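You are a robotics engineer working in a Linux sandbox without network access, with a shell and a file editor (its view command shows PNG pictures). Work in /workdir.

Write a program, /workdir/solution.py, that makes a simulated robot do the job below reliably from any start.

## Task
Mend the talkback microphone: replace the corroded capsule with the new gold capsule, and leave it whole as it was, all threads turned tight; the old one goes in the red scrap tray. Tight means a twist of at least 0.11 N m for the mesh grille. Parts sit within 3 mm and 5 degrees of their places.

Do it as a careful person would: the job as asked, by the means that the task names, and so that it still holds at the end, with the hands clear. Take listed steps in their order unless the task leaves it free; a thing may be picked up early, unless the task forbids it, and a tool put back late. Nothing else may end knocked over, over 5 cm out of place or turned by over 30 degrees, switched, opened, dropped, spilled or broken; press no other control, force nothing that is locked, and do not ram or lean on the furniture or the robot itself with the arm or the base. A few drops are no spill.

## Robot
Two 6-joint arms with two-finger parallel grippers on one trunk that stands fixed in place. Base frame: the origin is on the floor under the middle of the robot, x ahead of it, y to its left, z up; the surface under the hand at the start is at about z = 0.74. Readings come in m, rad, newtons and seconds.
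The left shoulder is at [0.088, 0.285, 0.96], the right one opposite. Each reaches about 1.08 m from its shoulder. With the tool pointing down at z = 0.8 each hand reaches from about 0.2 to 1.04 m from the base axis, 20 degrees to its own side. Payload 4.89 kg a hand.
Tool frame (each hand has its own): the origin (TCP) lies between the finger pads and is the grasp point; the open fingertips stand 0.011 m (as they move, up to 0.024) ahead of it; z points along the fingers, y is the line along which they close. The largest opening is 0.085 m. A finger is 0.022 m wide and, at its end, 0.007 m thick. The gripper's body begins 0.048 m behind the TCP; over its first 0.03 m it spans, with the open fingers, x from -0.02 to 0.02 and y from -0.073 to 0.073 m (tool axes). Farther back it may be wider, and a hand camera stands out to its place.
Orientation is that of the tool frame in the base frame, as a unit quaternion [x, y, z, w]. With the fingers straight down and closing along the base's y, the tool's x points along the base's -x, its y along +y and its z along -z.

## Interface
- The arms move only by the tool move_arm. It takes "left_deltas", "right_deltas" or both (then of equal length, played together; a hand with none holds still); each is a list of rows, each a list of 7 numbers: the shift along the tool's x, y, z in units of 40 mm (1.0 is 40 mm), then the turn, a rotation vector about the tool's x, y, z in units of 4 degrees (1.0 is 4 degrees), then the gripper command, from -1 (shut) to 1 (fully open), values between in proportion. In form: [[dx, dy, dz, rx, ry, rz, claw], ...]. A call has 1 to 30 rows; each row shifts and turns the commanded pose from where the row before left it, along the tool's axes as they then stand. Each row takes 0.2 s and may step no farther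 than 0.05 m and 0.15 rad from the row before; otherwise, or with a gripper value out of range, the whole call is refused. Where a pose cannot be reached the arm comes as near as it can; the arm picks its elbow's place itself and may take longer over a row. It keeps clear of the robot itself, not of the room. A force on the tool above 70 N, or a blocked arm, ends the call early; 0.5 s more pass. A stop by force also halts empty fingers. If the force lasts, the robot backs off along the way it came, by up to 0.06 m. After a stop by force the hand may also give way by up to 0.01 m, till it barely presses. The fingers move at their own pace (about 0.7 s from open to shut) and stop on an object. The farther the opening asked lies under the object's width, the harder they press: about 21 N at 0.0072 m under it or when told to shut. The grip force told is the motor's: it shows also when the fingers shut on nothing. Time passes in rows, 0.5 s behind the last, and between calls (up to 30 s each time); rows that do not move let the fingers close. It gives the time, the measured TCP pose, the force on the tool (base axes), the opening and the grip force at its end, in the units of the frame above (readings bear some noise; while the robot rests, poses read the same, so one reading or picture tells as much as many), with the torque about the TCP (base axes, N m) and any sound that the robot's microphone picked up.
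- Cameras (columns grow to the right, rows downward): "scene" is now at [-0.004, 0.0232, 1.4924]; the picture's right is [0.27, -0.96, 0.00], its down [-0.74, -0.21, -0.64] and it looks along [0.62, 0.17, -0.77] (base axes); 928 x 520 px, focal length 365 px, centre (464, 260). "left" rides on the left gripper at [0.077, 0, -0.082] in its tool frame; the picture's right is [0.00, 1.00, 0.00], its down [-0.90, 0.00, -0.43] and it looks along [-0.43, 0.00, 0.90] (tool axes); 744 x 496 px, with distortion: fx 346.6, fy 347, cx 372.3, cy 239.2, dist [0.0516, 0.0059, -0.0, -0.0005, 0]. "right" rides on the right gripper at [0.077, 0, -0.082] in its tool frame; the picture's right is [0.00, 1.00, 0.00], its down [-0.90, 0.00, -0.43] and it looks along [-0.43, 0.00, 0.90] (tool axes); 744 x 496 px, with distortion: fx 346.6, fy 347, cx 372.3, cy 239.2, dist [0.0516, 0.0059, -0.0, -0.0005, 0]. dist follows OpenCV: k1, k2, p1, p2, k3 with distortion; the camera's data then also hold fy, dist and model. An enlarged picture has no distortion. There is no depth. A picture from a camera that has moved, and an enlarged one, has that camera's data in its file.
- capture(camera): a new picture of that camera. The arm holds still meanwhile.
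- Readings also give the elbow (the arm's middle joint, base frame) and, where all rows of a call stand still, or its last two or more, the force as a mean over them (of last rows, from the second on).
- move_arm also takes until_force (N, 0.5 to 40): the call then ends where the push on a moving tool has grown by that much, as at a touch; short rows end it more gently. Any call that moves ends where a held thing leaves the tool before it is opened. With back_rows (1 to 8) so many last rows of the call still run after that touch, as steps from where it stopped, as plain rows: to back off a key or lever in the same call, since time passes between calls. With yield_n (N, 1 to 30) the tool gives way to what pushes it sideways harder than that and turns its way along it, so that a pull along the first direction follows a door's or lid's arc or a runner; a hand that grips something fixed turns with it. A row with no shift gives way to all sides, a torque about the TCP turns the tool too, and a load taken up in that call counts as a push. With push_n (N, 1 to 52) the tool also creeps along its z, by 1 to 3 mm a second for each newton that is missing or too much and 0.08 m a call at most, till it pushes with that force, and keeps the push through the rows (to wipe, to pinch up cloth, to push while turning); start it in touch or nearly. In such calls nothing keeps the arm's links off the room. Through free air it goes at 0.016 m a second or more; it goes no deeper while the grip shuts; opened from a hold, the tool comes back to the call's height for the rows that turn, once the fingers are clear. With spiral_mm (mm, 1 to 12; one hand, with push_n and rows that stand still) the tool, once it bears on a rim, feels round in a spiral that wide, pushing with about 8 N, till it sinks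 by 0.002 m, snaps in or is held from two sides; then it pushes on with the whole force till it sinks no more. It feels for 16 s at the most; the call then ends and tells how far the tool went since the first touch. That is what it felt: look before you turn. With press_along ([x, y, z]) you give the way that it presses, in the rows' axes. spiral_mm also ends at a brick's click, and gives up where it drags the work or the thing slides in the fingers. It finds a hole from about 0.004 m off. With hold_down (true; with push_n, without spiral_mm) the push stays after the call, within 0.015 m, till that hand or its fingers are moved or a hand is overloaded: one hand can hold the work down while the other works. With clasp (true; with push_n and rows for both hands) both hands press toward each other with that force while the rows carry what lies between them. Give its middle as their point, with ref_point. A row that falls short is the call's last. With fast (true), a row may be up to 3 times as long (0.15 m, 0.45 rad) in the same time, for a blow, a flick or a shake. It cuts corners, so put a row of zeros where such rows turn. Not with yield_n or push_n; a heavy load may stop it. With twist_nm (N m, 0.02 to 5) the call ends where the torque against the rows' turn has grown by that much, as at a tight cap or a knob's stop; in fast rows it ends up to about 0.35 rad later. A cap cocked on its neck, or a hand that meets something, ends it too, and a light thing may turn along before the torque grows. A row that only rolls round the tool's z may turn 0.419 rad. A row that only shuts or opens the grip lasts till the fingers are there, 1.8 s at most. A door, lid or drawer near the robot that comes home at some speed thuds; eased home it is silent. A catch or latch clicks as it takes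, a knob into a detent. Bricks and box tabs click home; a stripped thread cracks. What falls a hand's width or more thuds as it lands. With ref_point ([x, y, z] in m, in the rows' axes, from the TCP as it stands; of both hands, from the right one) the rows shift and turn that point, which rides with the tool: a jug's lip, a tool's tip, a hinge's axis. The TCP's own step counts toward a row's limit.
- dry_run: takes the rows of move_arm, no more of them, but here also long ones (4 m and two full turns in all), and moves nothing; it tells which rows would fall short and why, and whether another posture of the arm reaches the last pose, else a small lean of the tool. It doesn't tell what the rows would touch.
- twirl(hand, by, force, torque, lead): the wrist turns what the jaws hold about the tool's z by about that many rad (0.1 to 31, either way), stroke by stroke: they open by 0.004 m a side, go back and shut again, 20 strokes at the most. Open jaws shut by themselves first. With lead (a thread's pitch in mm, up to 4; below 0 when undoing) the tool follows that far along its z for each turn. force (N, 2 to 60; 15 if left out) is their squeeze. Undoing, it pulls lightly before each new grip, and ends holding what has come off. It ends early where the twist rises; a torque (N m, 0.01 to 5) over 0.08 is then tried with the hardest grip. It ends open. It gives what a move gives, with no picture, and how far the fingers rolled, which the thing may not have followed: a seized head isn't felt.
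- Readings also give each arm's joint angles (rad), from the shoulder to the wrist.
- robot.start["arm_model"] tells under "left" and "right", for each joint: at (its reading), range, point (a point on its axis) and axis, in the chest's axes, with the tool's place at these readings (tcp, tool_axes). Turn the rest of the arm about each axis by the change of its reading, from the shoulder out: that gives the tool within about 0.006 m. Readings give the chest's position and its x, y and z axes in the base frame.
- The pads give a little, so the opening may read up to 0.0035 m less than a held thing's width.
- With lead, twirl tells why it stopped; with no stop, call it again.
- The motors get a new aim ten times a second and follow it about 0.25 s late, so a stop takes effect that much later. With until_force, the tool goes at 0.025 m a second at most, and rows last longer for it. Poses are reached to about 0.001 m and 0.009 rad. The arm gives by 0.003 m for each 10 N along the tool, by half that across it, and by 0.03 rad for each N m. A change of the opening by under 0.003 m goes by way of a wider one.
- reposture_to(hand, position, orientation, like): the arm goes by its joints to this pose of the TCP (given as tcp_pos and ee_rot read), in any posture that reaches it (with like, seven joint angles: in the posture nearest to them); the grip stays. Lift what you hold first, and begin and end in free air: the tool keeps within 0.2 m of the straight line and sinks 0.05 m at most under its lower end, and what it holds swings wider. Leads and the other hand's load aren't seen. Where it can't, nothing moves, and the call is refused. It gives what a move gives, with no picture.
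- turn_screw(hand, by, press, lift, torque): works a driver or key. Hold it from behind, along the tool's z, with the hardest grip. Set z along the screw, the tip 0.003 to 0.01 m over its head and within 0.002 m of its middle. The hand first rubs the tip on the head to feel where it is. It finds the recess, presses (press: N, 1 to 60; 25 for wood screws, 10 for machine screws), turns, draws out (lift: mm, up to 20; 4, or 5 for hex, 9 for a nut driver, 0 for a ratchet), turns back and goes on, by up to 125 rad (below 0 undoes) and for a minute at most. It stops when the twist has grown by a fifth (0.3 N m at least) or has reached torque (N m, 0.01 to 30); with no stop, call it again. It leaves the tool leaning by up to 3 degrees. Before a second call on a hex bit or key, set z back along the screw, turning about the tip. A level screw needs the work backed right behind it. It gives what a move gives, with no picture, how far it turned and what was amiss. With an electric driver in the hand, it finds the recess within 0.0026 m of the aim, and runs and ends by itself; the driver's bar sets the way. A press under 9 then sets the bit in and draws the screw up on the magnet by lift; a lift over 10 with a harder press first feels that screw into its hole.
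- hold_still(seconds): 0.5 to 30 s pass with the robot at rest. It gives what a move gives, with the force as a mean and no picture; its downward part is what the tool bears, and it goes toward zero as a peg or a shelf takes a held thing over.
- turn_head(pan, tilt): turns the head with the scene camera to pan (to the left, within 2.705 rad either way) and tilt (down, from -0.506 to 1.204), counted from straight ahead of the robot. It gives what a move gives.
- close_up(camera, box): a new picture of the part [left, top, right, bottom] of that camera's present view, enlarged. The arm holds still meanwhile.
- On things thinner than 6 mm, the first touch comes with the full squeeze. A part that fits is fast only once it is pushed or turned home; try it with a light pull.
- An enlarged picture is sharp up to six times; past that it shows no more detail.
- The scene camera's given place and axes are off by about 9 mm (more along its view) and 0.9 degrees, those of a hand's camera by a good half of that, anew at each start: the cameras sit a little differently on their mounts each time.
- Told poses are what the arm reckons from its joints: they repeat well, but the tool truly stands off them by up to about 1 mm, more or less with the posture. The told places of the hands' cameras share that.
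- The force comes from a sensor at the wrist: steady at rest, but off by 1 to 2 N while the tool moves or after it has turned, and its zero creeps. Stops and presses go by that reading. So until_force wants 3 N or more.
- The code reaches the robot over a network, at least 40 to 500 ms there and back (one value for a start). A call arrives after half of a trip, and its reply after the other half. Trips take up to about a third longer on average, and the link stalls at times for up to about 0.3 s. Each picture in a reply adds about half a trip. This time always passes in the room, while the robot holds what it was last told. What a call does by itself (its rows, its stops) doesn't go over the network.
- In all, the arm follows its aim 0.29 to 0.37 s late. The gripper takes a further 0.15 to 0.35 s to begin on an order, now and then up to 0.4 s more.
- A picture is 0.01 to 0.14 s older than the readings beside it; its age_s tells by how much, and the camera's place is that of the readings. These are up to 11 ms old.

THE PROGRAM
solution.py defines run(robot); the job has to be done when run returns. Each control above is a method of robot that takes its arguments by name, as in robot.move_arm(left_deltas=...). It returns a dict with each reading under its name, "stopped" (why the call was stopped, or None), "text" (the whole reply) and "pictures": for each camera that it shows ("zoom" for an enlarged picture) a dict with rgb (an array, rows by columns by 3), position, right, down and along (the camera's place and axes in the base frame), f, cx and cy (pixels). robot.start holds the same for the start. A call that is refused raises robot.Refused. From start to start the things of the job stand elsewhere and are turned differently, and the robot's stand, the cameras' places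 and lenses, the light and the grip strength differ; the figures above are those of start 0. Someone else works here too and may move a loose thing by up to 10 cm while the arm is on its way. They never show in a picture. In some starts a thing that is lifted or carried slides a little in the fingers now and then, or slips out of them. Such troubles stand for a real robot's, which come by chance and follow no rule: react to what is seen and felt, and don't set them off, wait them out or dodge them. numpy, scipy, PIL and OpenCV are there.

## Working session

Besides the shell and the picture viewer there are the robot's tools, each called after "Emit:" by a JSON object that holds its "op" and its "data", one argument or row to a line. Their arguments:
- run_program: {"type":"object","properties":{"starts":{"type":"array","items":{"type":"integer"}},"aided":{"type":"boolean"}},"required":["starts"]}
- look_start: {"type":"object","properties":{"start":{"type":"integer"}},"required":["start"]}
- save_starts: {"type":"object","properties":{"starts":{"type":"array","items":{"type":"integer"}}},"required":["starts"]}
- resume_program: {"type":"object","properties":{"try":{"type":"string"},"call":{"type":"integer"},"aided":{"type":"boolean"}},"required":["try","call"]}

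Start 0 reads:
clock: 0.0
left_tcp_pos: [0.5575, 0.3867, 1.0302]
left_ee_rot: [0.001, 1.0, 0.0, 0.0]
left_contact_force: [0.0, 0.0, 0.0]
left_torque: [0.0, 0.0, 0.0]
left_finger_gap: 0.0853
left_grip_force: 0.1
left_joint angles: [-0.206, 0.01, 0.0, 1.852, 1.862, 1.571, -0.208]
left_elbow: [0.0659, 0.4139, 1.3851]
right_tcp_pos: [0.5594, -0.0331, 1.0662]
right_ee_rot: [0.0, 1.0, 0.0, 0.0]
right_contact_force: [0.0, 0.0, 0.0]
right_torque: [0.0, 0.0, 0.0]
right_finger_gap: 0.0853
right_grip_force: 0.1
right_joint angles: [0.445, 0.309, 0.0, 1.407, 1.716, 1.571, 0.445]
right_elbow: [0.174, -0.3581, 1.3649]
chest position: [-0.0, 0.0, 0.9599]
chest axes: [[1.0, 0.0, 0.0], [0.0, 1.0, 0.0], [0.0, 0.0, 1.0]]
head pan, tilt: [0.276, 0.873]
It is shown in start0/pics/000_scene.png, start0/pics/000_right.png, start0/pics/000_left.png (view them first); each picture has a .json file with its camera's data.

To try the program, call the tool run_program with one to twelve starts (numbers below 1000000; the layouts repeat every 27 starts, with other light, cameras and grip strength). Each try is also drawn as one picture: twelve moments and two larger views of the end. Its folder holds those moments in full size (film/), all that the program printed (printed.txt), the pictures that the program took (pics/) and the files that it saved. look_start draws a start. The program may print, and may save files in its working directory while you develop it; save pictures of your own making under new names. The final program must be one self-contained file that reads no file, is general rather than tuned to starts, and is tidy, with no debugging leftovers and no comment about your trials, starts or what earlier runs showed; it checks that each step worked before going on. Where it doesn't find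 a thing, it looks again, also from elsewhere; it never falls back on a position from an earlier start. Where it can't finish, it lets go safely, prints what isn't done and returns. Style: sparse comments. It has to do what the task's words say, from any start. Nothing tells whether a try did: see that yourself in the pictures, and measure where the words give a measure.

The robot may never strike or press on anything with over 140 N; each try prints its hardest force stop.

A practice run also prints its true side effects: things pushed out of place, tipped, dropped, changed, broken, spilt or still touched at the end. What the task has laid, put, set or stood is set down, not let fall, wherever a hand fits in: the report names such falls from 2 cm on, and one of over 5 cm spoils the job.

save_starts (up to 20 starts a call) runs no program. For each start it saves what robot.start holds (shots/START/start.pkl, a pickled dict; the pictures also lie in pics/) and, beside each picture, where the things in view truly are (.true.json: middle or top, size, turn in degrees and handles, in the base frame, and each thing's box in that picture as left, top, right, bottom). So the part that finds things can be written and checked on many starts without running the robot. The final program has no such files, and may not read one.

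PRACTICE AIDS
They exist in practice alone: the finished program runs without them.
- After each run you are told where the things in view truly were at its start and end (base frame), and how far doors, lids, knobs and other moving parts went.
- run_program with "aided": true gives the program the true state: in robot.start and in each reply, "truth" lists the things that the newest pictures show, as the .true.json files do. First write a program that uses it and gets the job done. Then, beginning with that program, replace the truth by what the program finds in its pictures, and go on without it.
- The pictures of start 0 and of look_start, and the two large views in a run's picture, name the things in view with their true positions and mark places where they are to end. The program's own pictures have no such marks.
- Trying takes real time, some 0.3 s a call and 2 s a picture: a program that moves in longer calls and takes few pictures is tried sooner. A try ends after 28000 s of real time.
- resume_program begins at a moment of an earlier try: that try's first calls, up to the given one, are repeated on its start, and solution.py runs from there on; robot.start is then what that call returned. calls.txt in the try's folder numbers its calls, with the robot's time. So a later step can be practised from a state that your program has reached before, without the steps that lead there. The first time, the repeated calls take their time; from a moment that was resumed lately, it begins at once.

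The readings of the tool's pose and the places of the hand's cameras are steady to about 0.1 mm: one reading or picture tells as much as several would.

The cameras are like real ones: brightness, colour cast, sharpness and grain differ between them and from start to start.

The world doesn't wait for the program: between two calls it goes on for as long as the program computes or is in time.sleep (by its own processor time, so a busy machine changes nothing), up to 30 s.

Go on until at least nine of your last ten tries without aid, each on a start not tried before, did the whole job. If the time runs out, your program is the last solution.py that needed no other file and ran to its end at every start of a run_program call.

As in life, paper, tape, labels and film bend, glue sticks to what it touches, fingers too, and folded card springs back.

```bash
cd /workdir; ls -laR . | head -50; cat start0/pics/*.json
```

```text
.:
total 16
drwxr-xr-x  4 agent agent 4096 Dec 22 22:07 .
drwxr-xr-x 22 root  root  4096 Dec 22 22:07 ..
drwxr-xr-x  2 agent agent 4096 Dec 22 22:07 pics
drwxr-xr-x  3 agent agent 4096 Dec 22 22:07 start0

./pics:
total 8
drwxr-xr-x 2 agent agent 4096 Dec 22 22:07 .
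drwxr-xr-x 4 agent agent 4096 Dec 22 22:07 ..

./start0:
total 12
drwxr-xr-x 3 agent agent 4096 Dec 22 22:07 .
drwxr-xr-x 4 agent agent 4096 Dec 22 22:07 ..
drwxr-xr-x 2 agent agent 4096 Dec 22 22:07 pics

./start0/pics:
total 1872
drwxr-xr-x 2 agent agent   4096 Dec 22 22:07 .
drwxr-xr-x 3 agent agent   4096 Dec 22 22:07 ..
-rw-r--r-- 1 agent agent    270 Jan  1  1970 000_left.json
-rw-r--r-- 1 agent agent 563960 Jan  1  1970 000_left.png
-rw-r--r-- 1 agent agent    272 Jan  1  1970 000_right.json
-rw-r--r-- 1 agent agent 480929 Jan  1  1970 000_right.png
-rw-r--r-- 1 agent agent    195 Jan  1  1970 000_scene.json
-rw-r--r-- 1 agent agent 847039 Jan  1  1970 000_scene.png
{"position": [0.4803, 0.3868, 1.1128], "right": [0.0002, 1.0, -0.0022], "down": [0.903, 0.0007, 0.4297], "along": [0.4297, -0.0021, -0.903], "f": 346.6, "cx": 372.3, "cy": 239.2, "fy": 347.0, "dist": [0.0516, 0.0059, -0.0, -0.0005, 0], "model": "radial", "age_s": 0.132}{"position": [0.483, -0.0327, 1.1484], "right": [-0.0012, 1.0, -0.0004], "down": [0.9027, 0.0013, 0.4304], "along": [0.4304, 0.0002, -0.9027], "f": 346.6, "cx": 372.3, "cy": 239.2, "fy": 347.0, "dist": [0.0516, 0.0059, -0.0, -0.0005, 0], "model": "radial", "age_s": 0.136}{"position": [-0.004, 0.0232, 1.4924], "right": [0.2723, -0.9622, 0.0], "down": [-0.737, -0.2085, -0.6429], "along": [0.6186, 0.175, -0.766], "f": 364.7, "cx": 464.0, "cy": 260.0, "age_s": 0.127}
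```

View /workdir/start0/pics/000_scene.png

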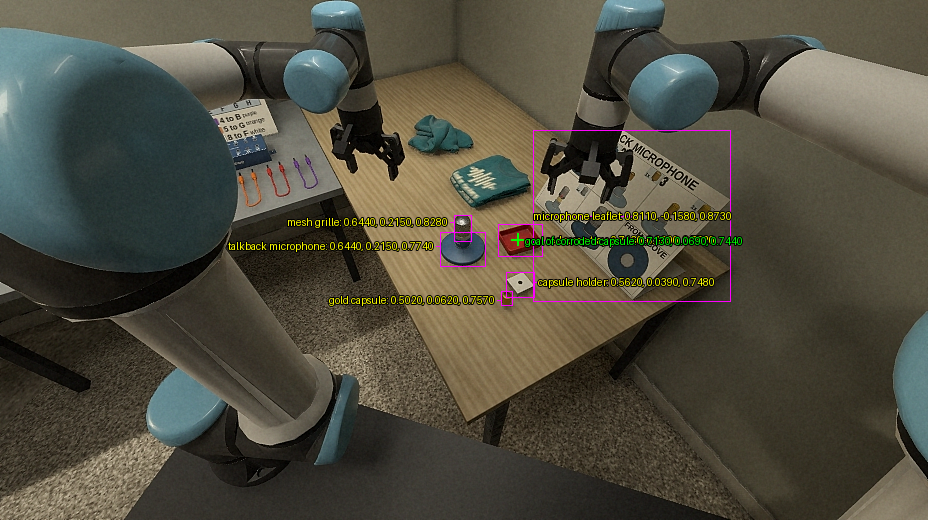

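View /workdir/start0/pics/000_right.png

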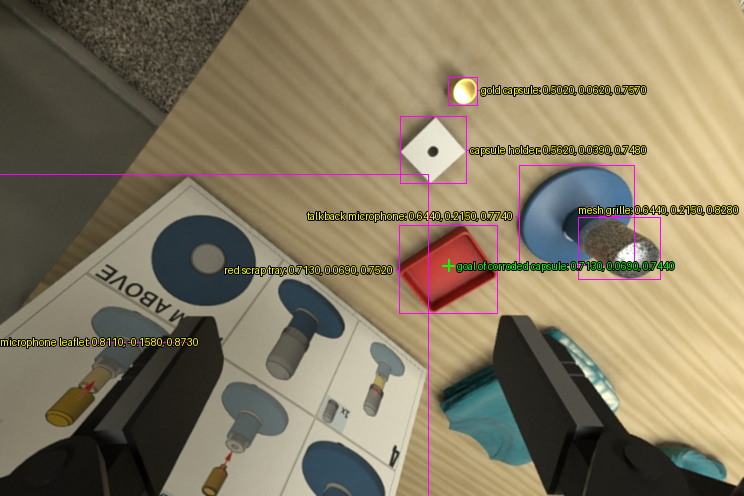

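View /workdir/start0/pics/000_left.png

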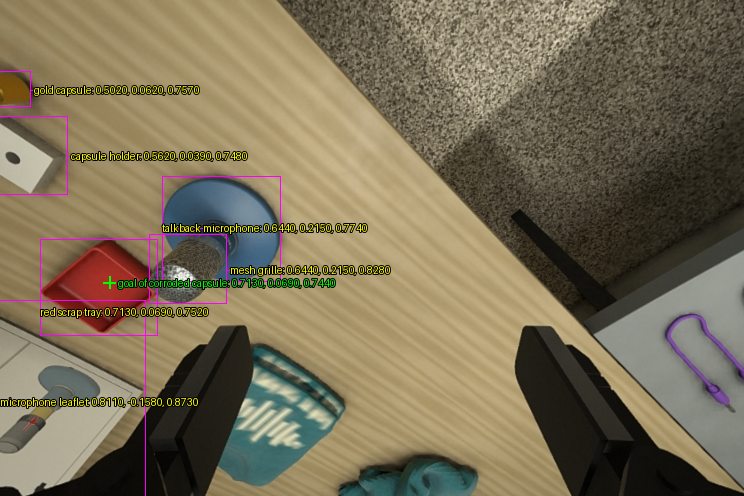

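Emit:
{"op": "save_starts", "data": {
  "starts": [0,1,2,3,4,5,6,7,8,9,10,11,12,13,14,15,16,17,18,19]
}}

```text
shots/0: start.pkl, pics/000_scene.true.json, pics/000_right.true.json, pics/000_left.true.json
shots/1: start.pkl, pics/000_scene.true.json, pics/000_right.true.json, pics/000_left.true.json
shots/2: start.pkl, pics/000_scene.true.json, pics/000_right.true.json, pics/000_left.true.json
shots/3: start.pkl, pics/000_scene.true.json, pics/000_right.true.json, pics/000_left.true.json
shots/4: start.pkl, pics/000_scene.true.json, pics/000_right.true.json, pics/000_left.true.json
shots/5: start.pkl, pics/000_scene.true.json, pics/000_right.true.json, pics/000_left.true.json
shots/6: start.pkl, pics/000_scene.true.json, pics/000_right.true.json, pics/000_left.true.json
shots/7: start.pkl, pics/000_scene.true.json, pics/000_right.true.json, pics/000_left.true.json
shots/8: start.pkl, pics/000_scene.true.json, pics/000_right.true.json, pics/000_left.true.json
shots/9: start.pkl, pics/000_scene.true.json, pics/000_right.true.json, pics/000_left.true.json
shots/10: start.pkl, pics/000_scene.true.json, pics/000_right.true.json, pics/000_left.true.json
shots/11: start.pkl, pics/000_scene.true.json, pics/000_right.true.json, pics/000_left.true.json
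shots/12: start.pkl, pics/000_scene.true.json, pics/000_right.true.json, pics/000_left.true.json
shots/13: start.pkl, pics/000_scene.true.json, pics/000_right.true.json, pics/000_left.true.json
shots/14: start.pkl, pics/000_scene.true.json, pics/000_right.true.json, pics/000_left.true.json
shots/15: start.pkl, pics/000_scene.true.json, pics/000_right.true.json, pics/000_left.true.json
shots/16: start.pkl, pics/000_scene.true.json, pics/000_right.true.json, pics/000_left.true.json
shots/17: start.pkl, pics/000_scene.true.json, pics/000_right.true.json, pics/000_left.true.json
shots/18: start.pkl, pics/000_scene.true.json, pics/000_right.true.json, pics/000_left.true.json
shots/19: start.pkl, pics/000_scene.true.json, pics/000_right.true.json, pics/000_left.true.json
```

```bash
cd /workdir; ls -R shots | head -30; cat shots/0/pics/*.true.json; nproc; free -g; python3 -c "import cv2, scipy, numpy; print(cv2.__version__, scipy.__version__, numpy.__version__)"; pip list 2>/dev/null
```

```text
shots:
0
1
10
11
12
13
14
15
16
17
18
19
2
3
4
5
6
7
8
9

shots/0:
pics
start.pkl

shots/0/pics:
000_left.json
000_left.png
000_left.true.json
{"time_s": 0.0, "things": [{"name": "talkback microphone", "centre": [0.644, 0.215, 0.774], "size": [0.124, 0.124, 0.068], "yaw": -141.0, "tilt": 0, "foot_top_z": [0.74, 0.808], "box": [162, 176, 280, 281]}, {"name": "gold capsule", "centre": [0.502, 0.062, 0.757], "size": [0.024, 0.024, 0.034], "yaw": 114.0, "tilt": 0, "foot_top_z": [0.74, 0.774], "box": [-31, 71, 30, 106]}, {"name": "mesh grille", "centre": [0.644, 0.215, 0.828], "size": [0.043, 0.043, 0.06], "yaw": -141.0, "tilt": 0, "foot_top_z": [0.798, 0.859], "box": [149, 234, 226, 303]}, {"name": "red scrap tray", "top": [0.713, 0.069, 0.744], "size": [0.07, 0.09], "yaw": 37.0}, {"name":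 "capsule holder", "centre": [0.562, 0.039, 0.748], "size": [0.05, 0.05, 0.016], "yaw": -135.0, "tilt": 0, "foot_top_z": [0.74, 0.756], "box": [-29, 116, 67, 194]}, {"name": "microphone leaflet", "centre": [0.811, -0.158, 0.873], "size": [0.42, 0.193, 0.265], "yaw": -135.0, "tilt": 0, "foot_top_z": [0.74, 1.005], "box": [-38, 300, 145, 502]}, {"name": "red scrap tray", "centre": [0.713, 0.069, 0.752], "size": [0.08, 0.1, 0.024], "yaw": 37.0, "tilt": 0, "foot_top_z": [0.74, 0.764], "box": [40, 239, 157, 335]}]}{"time_s": 0.0, "things": [{"name": "talkback microphone", "centre": [0.644, 0.215, 0.774], "size": [0.124, 0.124, 0.068], "yaw": -141.0, "tilt": 0, "foot_top_z": [0.74, 0.808], "box": [519, 165, 634, 265]}, {"name": "gold capsule", "centre": [0.502, 0.062, 0.757], "size": [0.024, 0.024, 0.034], "yaw": 114.0, "tilt": 0, "foot_top_z": [0.74, 0.774], "box": [448, 77, 477, 105]}, {"name": "mesh grille", "centre": [0.644, 0.215, 0.828], "size": [0.043, 0.043, 0.06], "yaw": -141.0, "tilt": 0, "foot_top_z": [0.798, 0.859], "box": [578, 217, 660, 279]}, {"name": "red scrap tray", "top": [0.713, 0.069, 0.744], "size": [0.07, 0.09], "yaw": 37.0}, {"name": "capsule holder", "centre": [0.562, 0.039, 0.748], "size": [0.05, 0.05, 0.016], "yaw": -135.0, "tilt": 0, "foot_top_z": [0.74, 0.756], "box": [400, 116, 466, 183]}, {"name": "microphone leaflet", "centre": [0.811, -0.158, 0.873], "size": [0.42, 0.193, 0.265], "yaw": -135.0, "tilt": 0, "foot_top_z": [0.74, 1.005], "box": [-39, 174, 428, 516]}, {"name": "red scrap tray", "centre": [0.713, 0.069, 0.752], "size": [0.08, 0.1, 0.024], "yaw": 37.0, "tilt": 0, "foot_top_z": [0.74, 0.764], "box": [399, 225, 497, 313]}]}{"time_s": 0.0, "things": [{"name": "talkback microphone", "centre": [0.644, 0.215, 0.774], "size": [0.124, 0.124,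 0.068], "yaw": -141.0, "tilt": 0, "foot_top_z": [0.74, 0.808], "box": [440, 232, 485, 266]}, {"name": "gold capsule", "centre": [0.502, 0.062, 0.757], "size": [0.024, 0.024, 0.034], "yaw": 114.0, "tilt": 0, "foot_top_z": [0.74, 0.774], "box": [501, 291, 512, 305]}, {"name": "mesh grille", "centre": [0.644, 0.215, 0.828], "size": [0.043, 0.043, 0.06], "yaw": -141.0, "tilt": 0, "foot_top_z": [0.798, 0.859], "box": [454, 215, 471, 241]}, {"name": "red scrap tray", "top": [0.713, 0.069, 0.744], "size": [0.07, 0.09], "yaw": 37.0}, {"name": "capsule holder", "centre": [0.562, 0.039, 0.748], "size": [0.05, 0.05, 0.016], "yaw": -135.0, "tilt": 0, "foot_top_z": [0.74, 0.756], "box": [506, 272, 534, 297]}, {"name": "microphone leaflet", "centre": [0.811, -0.158, 0.873], "size": [0.42, 0.193, 0.265], "yaw": -135.0, "tilt": 0, "foot_top_z": [0.74, 1.005], "box": [533, 130, 730, 301]}, {"name": "red scrap tray", "centre": [0.713, 0.069, 0.752], "size": [0.08, 0.1, 0.024], "yaw": 37.0, "tilt": 0, "foot_top_z": [0.74, 0.764], "box": [498, 224, 542, 256]}]}2
               total        used        free      shared  buff/cache   available
Mem:               3           0           3           0           0           3
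Swap:              0           0           0
4.12.0 1.16.1 2.3.5
```

Emit:
{"op": "save_starts", "data": {
  "starts": [20,21,22,23,24,25,26]
}}

```text
shots/20: start.pkl, pics/000_scene.true.json, pics/000_right.true.json, pics/000_left.true.json
shots/21: start.pkl, pics/000_scene.true.json, pics/000_right.true.json, pics/000_left.true.json
shots/22: start.pkl, pics/000_scene.true.json, pics/000_right.true.json, pics/000_left.true.json
shots/23: start.pkl, pics/000_scene.true.json, pics/000_right.true.json, pics/000_left.true.json
shots/24: start.pkl, pics/000_scene.true.json, pics/000_right.true.json, pics/000_left.true.json
shots/25: start.pkl, pics/000_scene.true.json, pics/000_right.true.json, pics/000_left.true.json
shots/26: start.pkl, pics/000_scene.true.json, pics/000_right.true.json, pics/000_left.true.json
```

```bash
cd /workdir; cat > /tmp/a.py <<'E'
import pickle, json, glob, numpy as np
for s in range(27):
    d=pickle.load(open(f'shots/{s}/start.pkl','rb'))
    if s==0:
        for k,v in d.items():
            if k!='pictures': print(k, v)
        print({k:{a:(b if a!='rgb' else b.shape) for a,b in v.items()} for k,v in d['pictures'].items()})
    th={}
    for f in glob.glob(f'shots/{s}/pics/*.true.json'):
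        for t in json.load(open(f))['things']:
            if 'centre' in t: th[(t['name'],tuple(t['centre']))]=t
    print('--',s, d['left_tcp_pos'], d['right_tcp_pos'], d.get('head pan, tilt'))
    for k,t in sorted(th.items()): print('   ',t['name'],t['centre'],t['size'],t['yaw'],t['tilt'],t['foot_top_z'])
E
python3 /tmp/a.py
```

```text
stopped None
text clock: 0.0
left_tcp_pos: [0.5575, 0.3867, 1.0302]
left_ee_rot: [0.001, 1.0, 0.0, 0.0]
left_contact_force: [0.0, 0.0, 0.0]
left_torque: [0.0, 0.0, 0.0]
left_finger_gap: 0.0853
left_grip_force: 0.1
left_joint angles: [-0.206, 0.01, 0.0, 1.852, 1.862, 1.571, -0.208]
left_elbow: [0.0659, 0.4139, 1.3851]
right_tcp_pos: [0.5594, -0.0331, 1.0662]
right_ee_rot: [0.0, 1.0, 0.0, 0.0]
right_contact_force: [0.0, 0.0, 0.0]
right_torque: [0.0, 0.0, 0.0]
right_finger_gap: 0.0853
right_grip_force: 0.1
right_joint angles: [0.445, 0.309, 0.0, 1.407, 1.716, 1.571, 0.445]
right_elbow: [0.174, -0.3581, 1.3649]
chest position: [-0.0, 0.0, 0.9599]
chest axes: [[1.0, 0.0, 0.0], [0.0, 1.0, 0.0], [0.0, 0.0, 1.0]]
head pan, tilt: [0.276, 0.873]
clock 0.0
left_tcp_pos [0.5575, 0.3867, 1.0302]
left_ee_rot [0.001, 1.0, 0.0, 0.0]
left_contact_force [0.0, 0.0, 0.0]
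left_torque [0.0, 0.0, 0.0]
left_finger_gap 0.0853
left_grip_force 0.1
left_joint angles [-0.206, 0.01, 0.0, 1.852, 1.862, 1.571, -0.208]
left_elbow [0.0659, 0.4139, 1.3851]
right_tcp_pos [0.5594, -0.0331, 1.0662]
right_ee_rot [0.0, 1.0, 0.0, 0.0]
right_contact_force [0.0, 0.0, 0.0]
right_torque [0.0, 0.0, 0.0]
right_finger_gap 0.0853
right_grip_force 0.1
right_joint angles [0.445, 0.309, 0.0, 1.407, 1.716, 1.571, 0.445]
right_elbow [0.174, -0.3581, 1.3649]
chest position [-0.0, 0.0, 0.9599]
chest axes [[1.0, 0.0, 0.0], [0.0, 1.0, 0.0], [0.0, 0.0, 1.0]]
head pan, tilt [0.276, 0.873]
arm_model {'left': {'at': [-0.20595, 0.01134, 0.0, 1.85127, 1.86192, 1.5701, -0.20682], 'range': [[-2.96706, 2.96706], [-1.65806, 1.95477], [0.0, 0.0], [0.03491, 2.86234], [-1.15192, 4.76475], [-2.96706, 2.96706], [-3.05433, 3.05433]], 'point': [[0.06, 0.42, 0.0], [0.0882, 0.2849, 0.0], [0.0882, 0.2849, 0.0], [0.0661, 0.4141, 0.425], [0.4336, 0.4909, 0.3122], [0.4596, 0.3666, 0.3122], [0.5574, 0.3869, 0.2121]], 'axis': [[0.0, 0.0, -1.0], [-0.2045, 0.9789, 0.0], [0.0, 0.0, 0.0], [-0.2045, 0.9789, 0.0], [0.2045, -0.9789, 0.0], [0.9789, 0.2045, -0.0007], [0.0005, 0.0009, 1.0]], 'slides': [False, False, False, False, False, False, False], 'tcp': [0.5574, 0.3868, 0.0701], 'tool_axes': [[-1.0, 0.0009, 0.0005], [0.0009, 1.0, -0.0009], [-0.0005, -0.0009, -1.0]]}, 'right': {'at': [0.44558, 0.30927, 0.0, 1.40674, 1.71653, 1.57045, 0.44488], 'range': [[-2.96706, 2.96706], [-1.65806, 1.95477], [0.0, 0.0], [0.03491, 2.86234], [-1.15192, 4.76475], [-2.96706, 2.96706], [-3.05433, 3.05433]], 'point': [[0.06, -0.42, 0.0], [0.0005, -0.2955, 0.0], [0.0005, -0.2955, 0.0], [0.1737, -0.3579, 0.4048], [0.5237, -0.1908, 0.3481], [0.469, -0.0762, 0.3481], [0.5593, -0.033, 0.2481]], 'axis': [[0.0, 0.0, 1.0], [-0.431,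 0.9024, 0.0], [0.0, 0.0, 0.0], [-0.431, 0.9024, 0.0], [0.431, -0.9024, 0.0], [-0.9024, -0.431, -0.0005], [0.0003, 0.0004, -1.0]], 'slides': [False, False, False, False, False, False, False], 'tcp': [0.5593, -0.033, 0.1061], 'tool_axes': [[-1.0, -0.0007, -0.0003], [-0.0007, 1.0, 0.0004], [0.0003, 0.0004, -1.0]]}}
{'scene': {'position': array([-0.004 ,  0.0232,  1.4924]), 'right': array([ 0.2723, -0.9622,  0.    ]), 'down': array([-0.737 , -0.2085, -0.6429]), 'along': array([ 0.6186,  0.175 , -0.766 ]), 'f': 364.7, 'cx': 464.0, 'cy': 260.0, 'age_s': 0.127, 'rgb': (520, 928, 3)}, 'right': {'position': array([ 0.483 , -0.0327,  1.1484]), 'right': array([-1.2e-03,  1.0e+00, -4.0e-04]), 'down': array([0.9027, 0.0013, 0.4304]), 'along': array([ 4.304e-01,  2.000e-04, -9.027e-01]), 'f': 346.6, 'cx': 372.3, 'cy': 239.2, 'fy': 347.0, 'dist': array([ 0.0516,  0.0059, -0.    , -0.0005,  0.    ]), 'model': 'radial', 'age_s': 0.136, 'rgb': (496, 744, 3)}, 'left': {'position': array([0.4803, 0.3868, 1.1128]), 'right': array([ 2.0e-04,  1.0e+00, -2.2e-03]), 'down': array([9.030e-01, 7.000e-04, 4.297e-01]), 'along': array([ 0.4297, -0.0021, -0.903 ]), 'f': 346.6, 'cx': 372.3, 'cy': 239.2, 'fy': 347.0, 'dist': array([ 0.0516,  0.0059, -0.    , -0.0005,  0.    ]), 'model': 'radial', 'age_s': 0.132, 'rgb': (496, 744, 3)}}
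-- 0 [0.5575, 0.3867, 1.0302] [0.5594, -0.0331, 1.0662] [0.276, 0.873]
    capsule holder [0.562, 0.039, 0.748] [0.05, 0.05, 0.016] -135.0 0 [0.74, 0.756]
    gold capsule [0.502, 0.062, 0.757] [0.024, 0.024, 0.034] 114.0 0 [0.74, 0.774]
    mesh grille [0.644, 0.215, 0.828] [0.043, 0.043, 0.06] -141.0 0 [0.798, 0.859]
    microphone leaflet [0.811, -0.158, 0.873] [0.42, 0.193, 0.265] -135.0 0 [0.74, 1.005]
    red scrap tray [0.713, 0.069, 0.752] [0.08, 0.1, 0.024] 37.0 0 [0.74, 0.764]
    talkback microphone [0.644, 0.215, 0.774] [0.124, 0.124, 0.068] -141.0 0 [0.74, 0.808]
-- 1 [0.6503, 0.2414, 1.0393] [0.6074, -0.2373, 1.0343] [0.044, 0.798]
    capsule holder [0.633, -0.103, 0.748] [0.05, 0.05, 0.016] -135.0 0 [0.74, 0.756]
    gold capsule [0.915, -0.073, 0.757] [0.024, 0.024, 0.034] 16.0 0 [0.74, 0.774]
    mesh grille [0.714, 0.061, 0.828] [0.043, 0.043, 0.06] -153.0 0 [0.798, 0.859]
    microphone leaflet [0.929, -0.356, 0.873] [0.42, 0.193, 0.265] -134.0 0 [0.74, 1.005]
    red scrap tray [0.749, -0.167, 0.752] [0.08, 0.1, 0.024] -122.0 0 [0.74, 0.764]
    talkback microphone [0.714, 0.061, 0.774] [0.124, 0.124, 0.068] -153.0 0 [0.74, 0.808]
-- 2 [0.6749, 0.2885, 1.0461] [0.5376, -0.1579, 1.0764] [-0.033, 0.775]
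    gold capsule [0.914, -0.108, 0.757] [0.024, 0.024, 0.034] -86.0 0 [0.74, 0.774]
    mesh grille [0.78, 0.122, 0.828] [0.043, 0.043, 0.06] -73.0 0 [0.798, 0.859]
    talkback microphone [0.78, 0.122, 0.774] [0.124, 0.124, 0.068] -73.0 0 [0.74, 0.808]
-- 3 [0.6413, 0.3884, 1.0156] [0.6453, -0.126, 1.0291] [0.134, 0.792]
    capsule holder [0.598, 0.074, 0.748] [0.05, 0.05, 0.016] -135.0 0 [0.74, 0.756]
    folded teal t-shirt [0.979, 0.24, 0.771] [0.189, 0.229, 0.021] -134.0 0 [0.761, 0.782]
    gold capsule [0.644, -0.082, 0.757] [0.024, 0.024, 0.034] -66.0 0 [0.74, 0.774]
    mesh grille [0.713, 0.161, 0.828] [0.043, 0.043, 0.06] -100.0 0 [0.798, 0.859]
    microphone leaflet [0.947, -0.147, 0.873] [0.42, 0.193, 0.265] -135.0 0 [0.74, 1.005]
    red scrap tray [0.883, 0.053, 0.752] [0.08, 0.1, 0.024] -120.0 0 [0.74, 0.764]
    talkback microphone [0.713, 0.161, 0.774] [0.124, 0.124, 0.068] -100.0 0 [0.74, 0.808]
-- 4 [0.5249, 0.3055, 1.0632] [0.617, -0.1983, 1.0697] [0.063, 0.819]
    capsule holder [0.562, 0.11, 0.748] [0.05, 0.05, 0.016] -135.0 0 [0.74, 0.756]
    gold capsule [0.58, -0.097, 0.757] [0.024, 0.024, 0.034] -107.0 0 [0.74, 0.774]
    mesh grille [0.673, 0.173, 0.828] [0.043, 0.043, 0.06] -138.0 0 [0.798, 0.859]
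    microphone leaflet [0.867, -0.147, 0.873] [0.42, 0.193, 0.265] -137.0 0 [0.74, 1.005]
    red scrap tray [0.797, 0.042, 0.752] [0.08, 0.1, 0.024] -132.0 0 [0.74, 0.764]
    talkback microphone [0.673, 0.173, 0.774] [0.124, 0.124, 0.068] -138.0 0 [0.74, 0.808]
-- 5 [0.4893, 0.272, 1.0899] [0.6176, -0.2253, 1.018] [0.175, 0.815]
    capsule holder [0.598, -0.067, 0.748] [0.05, 0.05, 0.016] -135.0 0 [0.74, 0.756]
    gold capsule [0.709, -0.047, 0.757] [0.024, 0.024, 0.034] 97.0 0 [0.74, 0.774]
    mesh grille [0.697, 0.161, 0.828] [0.043, 0.043, 0.06] -160.0 0 [0.798, 0.859]
    microphone leaflet [0.881, -0.316, 0.873] [0.42, 0.193, 0.265] -132.0 0 [0.74, 1.005]
    red scrap tray [0.871, -0.06, 0.752] [0.08, 0.1, 0.024] -146.0 0 [0.74, 0.764]
    talkback microphone [0.697, 0.161, 0.774] [0.124, 0.124, 0.068] -160.0 0 [0.74, 0.808]
-- 6 [0.6544, 0.3842, 1.0209] [0.5428, -0.1389, 1.0651] [0.04, 0.806]
    capsule holder [0.633, -0.032, 0.748] [0.05, 0.05, 0.016] -135.0 0 [0.74, 0.756]
    gold capsule [0.729, -0.063, 0.757] [0.024, 0.024, 0.034] 162.0 0 [0.74, 0.774]
    mesh grille [0.702, 0.149, 0.828] [0.043, 0.043, 0.06] -140.0 0 [0.798, 0.859]
    microphone leaflet [0.891, -0.235, 0.873] [0.42, 0.193, 0.265] -138.0 0 [0.74, 1.005]
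    red scrap tray [0.805, 0.027, 0.752] [0.08, 0.1, 0.024] 70.0 0 [0.74, 0.764]
    talkback microphone [0.702, 0.149, 0.774] [0.124, 0.124, 0.068] -140.0 0 [0.74, 0.808]
-- 7 [0.6384, 0.3323, 1.0192] [0.5833, -0.1688, 1.0767] [0.0, 0.848]
    capsule holder [0.562, 0.039, 0.748] [0.05, 0.05, 0.016] -135.0 0 [0.74, 0.756]
    folded teal t-shirt [0.944, 0.204, 0.771] [0.189, 0.229, 0.021] -134.0 0 [0.761, 0.782]
    folded teal t-shirt [0.945, 0.208, 0.75] [0.189, 0.229, 0.021] -136.0 0 [0.738, 0.762]
    gold capsule [0.623, -0.074, 0.757] [0.024, 0.024, 0.034] -5.0 0 [0.74, 0.774]
    mesh grille [0.646, 0.158, 0.828] [0.043, 0.043, 0.06] -119.0 0 [0.798, 0.859]
    microphone leaflet [0.855, -0.215, 0.873] [0.42, 0.193, 0.265] -137.0 0 [0.74, 1.005]
    red scrap tray [0.786, 0.001, 0.752] [0.08, 0.1, 0.024] -132.0 0 [0.74, 0.764]
    talkback microphone [0.646, 0.158, 0.774] [0.124, 0.124, 0.068] -119.0 0 [0.74, 0.808]
-- 8 [0.5072, 0.3784, 1.0016] [0.5289, -0.1853, 1.0395] [0.234, 0.841]
    capsule holder [0.562, 0.039, 0.748] [0.05, 0.05, 0.016] -135.0 0 [0.74, 0.756]
    gold capsule [0.604, -0.013, 0.757] [0.024, 0.024, 0.034] -106.0 0 [0.74, 0.774]
    mesh grille [0.699, 0.155, 0.828] [0.043, 0.043, 0.06] -135.0 0 [0.798, 0.859]
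    microphone leaflet [0.863, -0.217, 0.873] [0.42, 0.193, 0.265] -140.0 0 [0.74, 1.005]
    talkback microphone [0.699, 0.155, 0.774] [0.124, 0.124, 0.068] -135.0 0 [0.74, 0.808]
-- 9 [0.6804, 0.3701, 1.055] [0.582, -0.1784, 0.9981] [0.03, 0.831]
    capsule holder [0.598, 0.004, 0.748] [0.05, 0.05, 0.016] -135.0 0 [0.74, 0.756]
    gold capsule [0.865, -0.063, 0.757] [0.024, 0.024, 0.034] -149.0 0 [0.74, 0.774]
    mesh grille [0.633, 0.158, 0.828] [0.043, 0.043, 0.06] -117.0 0 [0.798, 0.859]
    microphone leaflet [0.902, -0.229, 0.873] [0.42, 0.193, 0.265] -134.0 0 [0.74, 1.005]
    red scrap tray [0.837, 0.034, 0.752] [0.08, 0.1, 0.024] -124.0 0 [0.74, 0.764]
    talkback microphone [0.633, 0.158, 0.774] [0.124, 0.124, 0.068] -117.0 0 [0.74, 0.808]
-- 10 [0.5077, 0.2377, 1.0757] [0.6744, -0.3094, 0.9978] [0.014, 0.833]
    capsule holder [0.633, -0.103, 0.748] [0.05, 0.05, 0.016] -135.0 0 [0.74, 0.756]
    gold capsule [0.516, 0.0, 0.757] [0.024, 0.024, 0.034] 81.0 0 [0.74, 0.774]
    mesh grille [0.774, -0.003, 0.828] [0.043, 0.043, 0.06] -122.0 0 [0.798, 0.859]
    microphone leaflet [0.951, -0.351, 0.873] [0.42, 0.193, 0.265] -135.0 0 [0.74, 1.005]
    red scrap tray [0.857, -0.164, 0.752] [0.08, 0.1, 0.024] -111.0 0 [0.74, 0.764]
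    talkback microphone [0.774, -0.003, 0.774] [0.124, 0.124, 0.068] -122.0 0 [0.74, 0.808]
-- 11 [0.3825, -0.0665, 1.0913] [0.5446, -0.5745, 1.039] [-0.468, 0.824]
    capsule holder [0.525, -0.32, 0.748] [0.05, 0.05, 0.016] -180.0 0 [0.74, 0.756]
    gold capsule [0.435, -0.387, 0.757] [0.024, 0.024, 0.034] -109.0 0 [0.74, 0.774]
    mesh grille [0.692, -0.279, 0.828] [0.043, 0.043, 0.06] -169.0 0 [0.798, 0.859]
    microphone leaflet [0.565, -0.689, 0.873] [0.42, 0.193, 0.265] 178.0 0 [0.74, 1.005]
    red scrap tray [0.621, -0.49, 0.752] [0.08, 0.1, 0.024] -162.0 0 [0.74, 0.764]
    talkback microphone [0.692, -0.279, 0.774] [0.124, 0.124, 0.068] -169.0 0 [0.74, 0.808]
-- 12 [0.6138, 0.3845, 1.0365] [0.538, -0.1555, 1.0913] [0.101, 0.846]
    capsule holder [0.562, -0.032, 0.748] [0.05, 0.05, 0.016] -135.0 0 [0.74, 0.756]
    gold capsule [0.761, 0.088, 0.757] [0.024, 0.024, 0.034] -18.0 0 [0.74, 0.774]
    mesh grille [0.642, 0.057, 0.828] [0.043, 0.043, 0.06] -139.0 0 [0.798, 0.859]
    microphone leaflet [0.852, -0.28, 0.873] [0.42, 0.193, 0.265] -131.0 0 [0.74, 1.005]
    red scrap tray [0.752, -0.072, 0.752] [0.08, 0.1, 0.024] -111.0 0 [0.74, 0.764]
    talkback microphone [0.642, 0.057, 0.774] [0.124, 0.124, 0.068] -139.0 0 [0.74, 0.808]
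-- 13 [0.5768, 0.3716, 1.0284] [0.536, -0.1634, 1.0543] [0.079, 0.756]
    capsule holder [0.668, 0.004, 0.748] [0.05, 0.05, 0.016] -135.0 0 [0.74, 0.756]
    gold capsule [0.873, 0.114, 0.757] [0.024, 0.024, 0.034] 174.0 0 [0.74, 0.774]
    mesh grille [0.742, 0.185, 0.828] [0.043, 0.043, 0.06] -132.0 0 [0.798, 0.859]
    talkback microphone [0.742, 0.185, 0.774] [0.124, 0.124, 0.068] -132.0 0 [0.74, 0.808]
-- 14 [0.5315, 0.2714, 1.0931] [0.554, -0.0859, 1.0237] [0.152, 0.81]
    capsule holder [0.562, 0.039, 0.748] [0.05, 0.05, 0.016] -135.0 0 [0.74, 0.756]
    gold capsule [0.555, 0.159, 0.757] [0.024, 0.024, 0.034] 102.0 0 [0.74, 0.774]
    mesh grille [0.69, 0.121, 0.828] [0.043, 0.043, 0.06] -150.0 0 [0.798, 0.859]
    microphone leaflet [0.857, -0.229, 0.873] [0.42, 0.193, 0.265] -136.0 0 [0.74, 1.005]
    red scrap tray [0.853, 0.043, 0.752] [0.08, 0.1, 0.024] -117.0 0 [0.74, 0.764]
    talkback microphone [0.69, 0.121, 0.774] [0.124, 0.124, 0.068] -150.0 0 [0.74, 0.808]
-- 15 [0.5902, 0.5099, 1.0127] [0.6121, -0.1261, 0.9948] [0.204, 0.817]
    capsule holder [0.598, 0.074, 0.748] [0.05, 0.05, 0.016] -135.0 0 [0.74, 0.756]
    gold capsule [0.535, 0.042, 0.757] [0.024, 0.024, 0.034] -41.0 0 [0.74, 0.774]
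    mesh grille [0.702, 0.21, 0.828] [0.043, 0.043, 0.06] -164.0 0 [0.798, 0.859]
    microphone leaflet [0.898, -0.17, 0.873] [0.42, 0.193, 0.265] -130.0 0 [0.74, 1.005]
    red scrap tray [0.856, 0.087, 0.752] [0.08, 0.1, 0.024] -144.0 0 [0.74, 0.764]
    talkback microphone [0.702, 0.21, 0.774] [0.124, 0.124, 0.068] -164.0 0 [0.74, 0.808]
-- 16 [0.6365, 0.433, 0.9943] [0.5263, -0.1922, 1.0364] [0.072, 0.833]
    capsule holder [0.598, 0.004, 0.748] [0.05, 0.05, 0.016] -135.0 0 [0.74, 0.756]
    gold capsule [0.546, -0.116, 0.757] [0.024, 0.024, 0.034] 92.0 0 [0.74, 0.774]
    mesh grille [0.651, 0.166, 0.828] [0.043, 0.043, 0.06] 178.0 0 [0.798, 0.859]
    microphone leaflet [0.916, -0.239, 0.873] [0.42, 0.193, 0.265] -135.0 0 [0.74, 1.005]
    red scrap tray [0.792, 0.015, 0.752] [0.08, 0.1, 0.024] -90.0 0 [0.74, 0.764]
    talkback microphone [0.651, 0.166, 0.774] [0.124, 0.124, 0.068] 178.0 0 [0.74, 0.808]
-- 17 [0.6865, 0.4029, 1.01] [0.5835, -0.2323, 1.0803] [-0.075, 0.85]
    capsule holder [0.598, -0.067, 0.748] [0.05, 0.05, 0.016] -135.0 0 [0.74, 0.756]
    gold capsule [0.794, 0.004, 0.757] [0.024, 0.024, 0.034] 143.0 0 [0.74, 0.774]
    mesh grille [0.733, 0.148, 0.828] [0.043, 0.043, 0.06] -135.0 0 [0.798, 0.859]
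    microphone leaflet [0.908, -0.331, 0.873] [0.42, 0.193, 0.265] -136.0 0 [0.74, 1.005]
    red scrap tray [0.754, -0.122, 0.752] [0.08, 0.1, 0.024] -110.0 0 [0.74, 0.764]
    talkback microphone [0.733, 0.148, 0.774] [0.124, 0.124, 0.068] -135.0 0 [0.74, 0.808]
-- 18 [0.5333, 0.2713, 1.0591] [0.625, -0.2243, 1.0818] [0.072, 0.77]
    capsule holder [0.704, -0.032, 0.748] [0.05, 0.05, 0.016] -135.0 0 [0.74, 0.756]
    gold capsule [0.733, -0.186, 0.757] [0.024, 0.024, 0.034] 89.0 0 [0.74, 0.774]
    mesh grille [0.804, 0.115, 0.828] [0.043, 0.043, 0.06] -119.0 0 [0.798, 0.859]
    microphone leaflet [0.958, -0.255, 0.873] [0.42, 0.193, 0.265] -145.0 0 [0.74, 1.005]
    talkback microphone [0.804, 0.115, 0.774] [0.124, 0.124, 0.068] -119.0 0 [0.74, 0.808]
-- 19 [0.5928, 0.2829, 1.0121] [0.5399, -0.1504, 1.0562] [0.202, 0.871]
    capsule holder [0.598, 0.004, 0.748] [0.05, 0.05, 0.016] -135.0 0 [0.74, 0.756]
    gold capsule [0.634, -0.124, 0.757] [0.024, 0.024, 0.034] 107.0 0 [0.74, 0.774]
    mesh grille [0.663, 0.152, 0.828] [0.043, 0.043, 0.06] -77.0 0 [0.798, 0.859]
    microphone leaflet [0.858, -0.235, 0.873] [0.42, 0.193, 0.265] -126.0 0 [0.74, 1.005]
    red scrap tray [0.796, 0.053, 0.752] [0.08, 0.1, 0.024] 121.0 0 [0.74, 0.764]
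    talkback microphone [0.663, 0.152, 0.774] [0.124, 0.124, 0.068] -77.0 0 [0.74, 0.808]
-- 20 [0.6526, 0.4577, 0.9962] [0.534, -0.1718, 1.0921] [0.126, 0.836]
    capsule holder [0.562, 0.039, 0.748] [0.05, 0.05, 0.016] -135.0 0 [0.74, 0.756]
    folded teal t-shirt [0.944, 0.204, 0.771] [0.189, 0.229, 0.021] -134.0 0 [0.761, 0.782]
    gold capsule [0.536, 0.235, 0.757] [0.024, 0.024, 0.034] -114.0 0 [0.74, 0.774]
    mesh grille [0.693, 0.12, 0.828] [0.043, 0.043, 0.06] -73.0 0 [0.798, 0.859]
    microphone leaflet [0.875, -0.214, 0.873] [0.42, 0.193, 0.265] -136.0 0 [0.74, 1.005]
    talkback microphone [0.693, 0.12, 0.774] [0.124, 0.124, 0.068] -73.0 0 [0.74, 0.808]
-- 21 [0.6564, 0.2952, 1.0075] [0.5333, -0.1696, 1.0386] [-0.079, 0.817]
    capsule holder [0.598, -0.067, 0.748] [0.05, 0.05, 0.016] -135.0 0 [0.74, 0.756]
    folded teal t-shirt [0.979, 0.098, 0.771] [0.189, 0.229, 0.021] -134.0 0 [0.761, 0.782]
    gold capsule [0.747, -0.13, 0.757] [0.024, 0.024, 0.034] 146.0 0 [0.74, 0.774]
    mesh grille [0.705, 0.076, 0.828] [0.043, 0.043, 0.06] -160.0 0 [0.798, 0.859]
    red scrap tray [0.847, -0.065, 0.752] [0.08, 0.1, 0.024] -137.0 0 [0.74, 0.764]
    talkback microphone [0.705, 0.076, 0.774] [0.124, 0.124, 0.068] -160.0 0 [0.74, 0.808]
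-- 22 [0.4735, -0.0255, 1.1021] [0.4355, -0.417, 1.0768] [-0.56, 0.829]
    capsule holder [0.525, -0.37, 0.748] [0.05, 0.05, 0.016] -180.0 0 [0.74, 0.756]
    gold capsule [0.515, -0.299, 0.757] [0.024, 0.024, 0.034] -116.0 0 [0.74, 0.774]
    mesh grille [0.691, -0.286, 0.828] [0.043, 0.043, 0.06] 158.0 0 [0.798, 0.859]
    microphone leaflet [0.539, -0.737, 0.873] [0.42, 0.193, 0.265] 176.0 0 [0.74, 1.005]
    red scrap tray [0.606, -0.503, 0.752] [0.08, 0.1, 0.024] -90.0 0 [0.74, 0.764]
    talkback microphone [0.691, -0.286, 0.774] [0.124, 0.124, 0.068] 158.0 0 [0.74, 0.808]
-- 23 [0.5693, 0.2138, 1.009] [0.5707, -0.1676, 1.0105] [0.147, 0.819]
    capsule holder [0.598, -0.067, 0.748] [0.05, 0.05, 0.016] -135.0 0 [0.74, 0.756]
    gold capsule [0.747, -0.103, 0.757] [0.024, 0.024, 0.034] 72.0 0 [0.74, 0.774]
    mesh grille [0.688, 0.085, 0.828] [0.043, 0.043, 0.06] -86.0 0 [0.798, 0.859]
    microphone leaflet [0.901, -0.337, 0.873] [0.42, 0.193, 0.265] -135.0 0 [0.74, 1.005]
    red scrap tray [0.865, -0.061, 0.752] [0.08, 0.1, 0.024] -106.0 0 [0.74, 0.764]
    talkback microphone [0.688, 0.085, 0.774] [0.124, 0.124, 0.068] -86.0 0 [0.74, 0.808]
-- 24 [0.5173, 0.4139, 1.0025] [0.5358, -0.1643, 1.077] [0.134, 0.86]
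    capsule holder [0.527, 0.074, 0.748] [0.05, 0.05, 0.016] -135.0 0 [0.74, 0.756]
    gold capsule [0.54, -0.02, 0.757] [0.024, 0.024, 0.034] 34.0 0 [0.74, 0.774]
    mesh grille [0.611, 0.169, 0.828] [0.043, 0.043, 0.06] -133.0 0 [0.798, 0.859]
    microphone leaflet [0.824, -0.174, 0.873] [0.42, 0.193, 0.265] -138.0 0 [0.74, 1.005]
    red scrap tray [0.724, 0.044, 0.752] [0.08, 0.1, 0.024] -144.0 0 [0.74, 0.764]
    talkback microphone [0.611, 0.169, 0.774] [0.124, 0.124, 0.068] -133.0 0 [0.74, 0.808]
-- 25 [0.5874, 0.3482, 1.0454] [0.6481, -0.1699, 0.9968] [0.119, 0.796]
    capsule holder [0.633, -0.032, 0.748] [0.05, 0.05, 0.016] -135.0 0 [0.74, 0.756]
    gold capsule [0.785, -0.083, 0.757] [0.024, 0.024, 0.034] 54.0 0 [0.74, 0.774]
    mesh grille [0.682, 0.107, 0.828] [0.043, 0.043, 0.06] -76.0 0 [0.798, 0.859]
    microphone leaflet [0.941, -0.282, 0.873] [0.42, 0.193, 0.265] -131.0 0 [0.74, 1.005]
    red scrap tray [0.882, -0.035, 0.752] [0.08, 0.1, 0.024] -108.0 0 [0.74, 0.764]
    talkback microphone [0.682, 0.107, 0.774] [0.124, 0.124, 0.068] -76.0 0 [0.74, 0.808]
-- 26 [0.4678, 0.3919, 1.0805] [0.6556, -0.1757, 1.0502] [0.094, 0.834]
    capsule holder [0.598, 0.004, 0.748] [0.05, 0.05, 0.016] -135.0 0 [0.74, 0.756]
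    gold capsule [0.734, 0.109, 0.757] [0.024, 0.024, 0.034] -140.0 0 [0.74, 0.774]
    mesh grille [0.693, 0.229, 0.828] [0.043, 0.043, 0.06] -123.0 0 [0.798, 0.859]
    microphone leaflet [0.89, -0.258, 0.873] [0.42, 0.193, 0.265] -139.0 0 [0.74, 1.005]
    red scrap tray [0.774, 0.002, 0.752] [0.08, 0.1, 0.024] -152.0 0 [0.74, 0.764]
    talkback microphone [0.693, 0.229, 0.774] [0.124, 0.124, 0.068] -123.0 0 [0.74, 0.808]
```

```bash
cd /workdir; mkdir -p v; cat > /tmp/a.py <<'E'
import pickle, numpy as np, cv2
for g in range(3):
    ims=[]
    for s in range(g*9,g*9+9):
        d=pickle.load(open(f'shots/{s}/start.pkl','rb'))
        im=d['pictures']['scene']['rgb'][60:420,200:800,::-1].copy()
        cv2.putText(im,str(s),(5,25),0,0.8,(0,255,255),2)
        ims.append(im)
    cv2.imwrite(f'v/sc{g}.png',np.vstack([np.hstack(ims[i*3:i*3+3]) for i in range(3)]))
E
python3 /tmp/a.py
```

```text
(no output)
```

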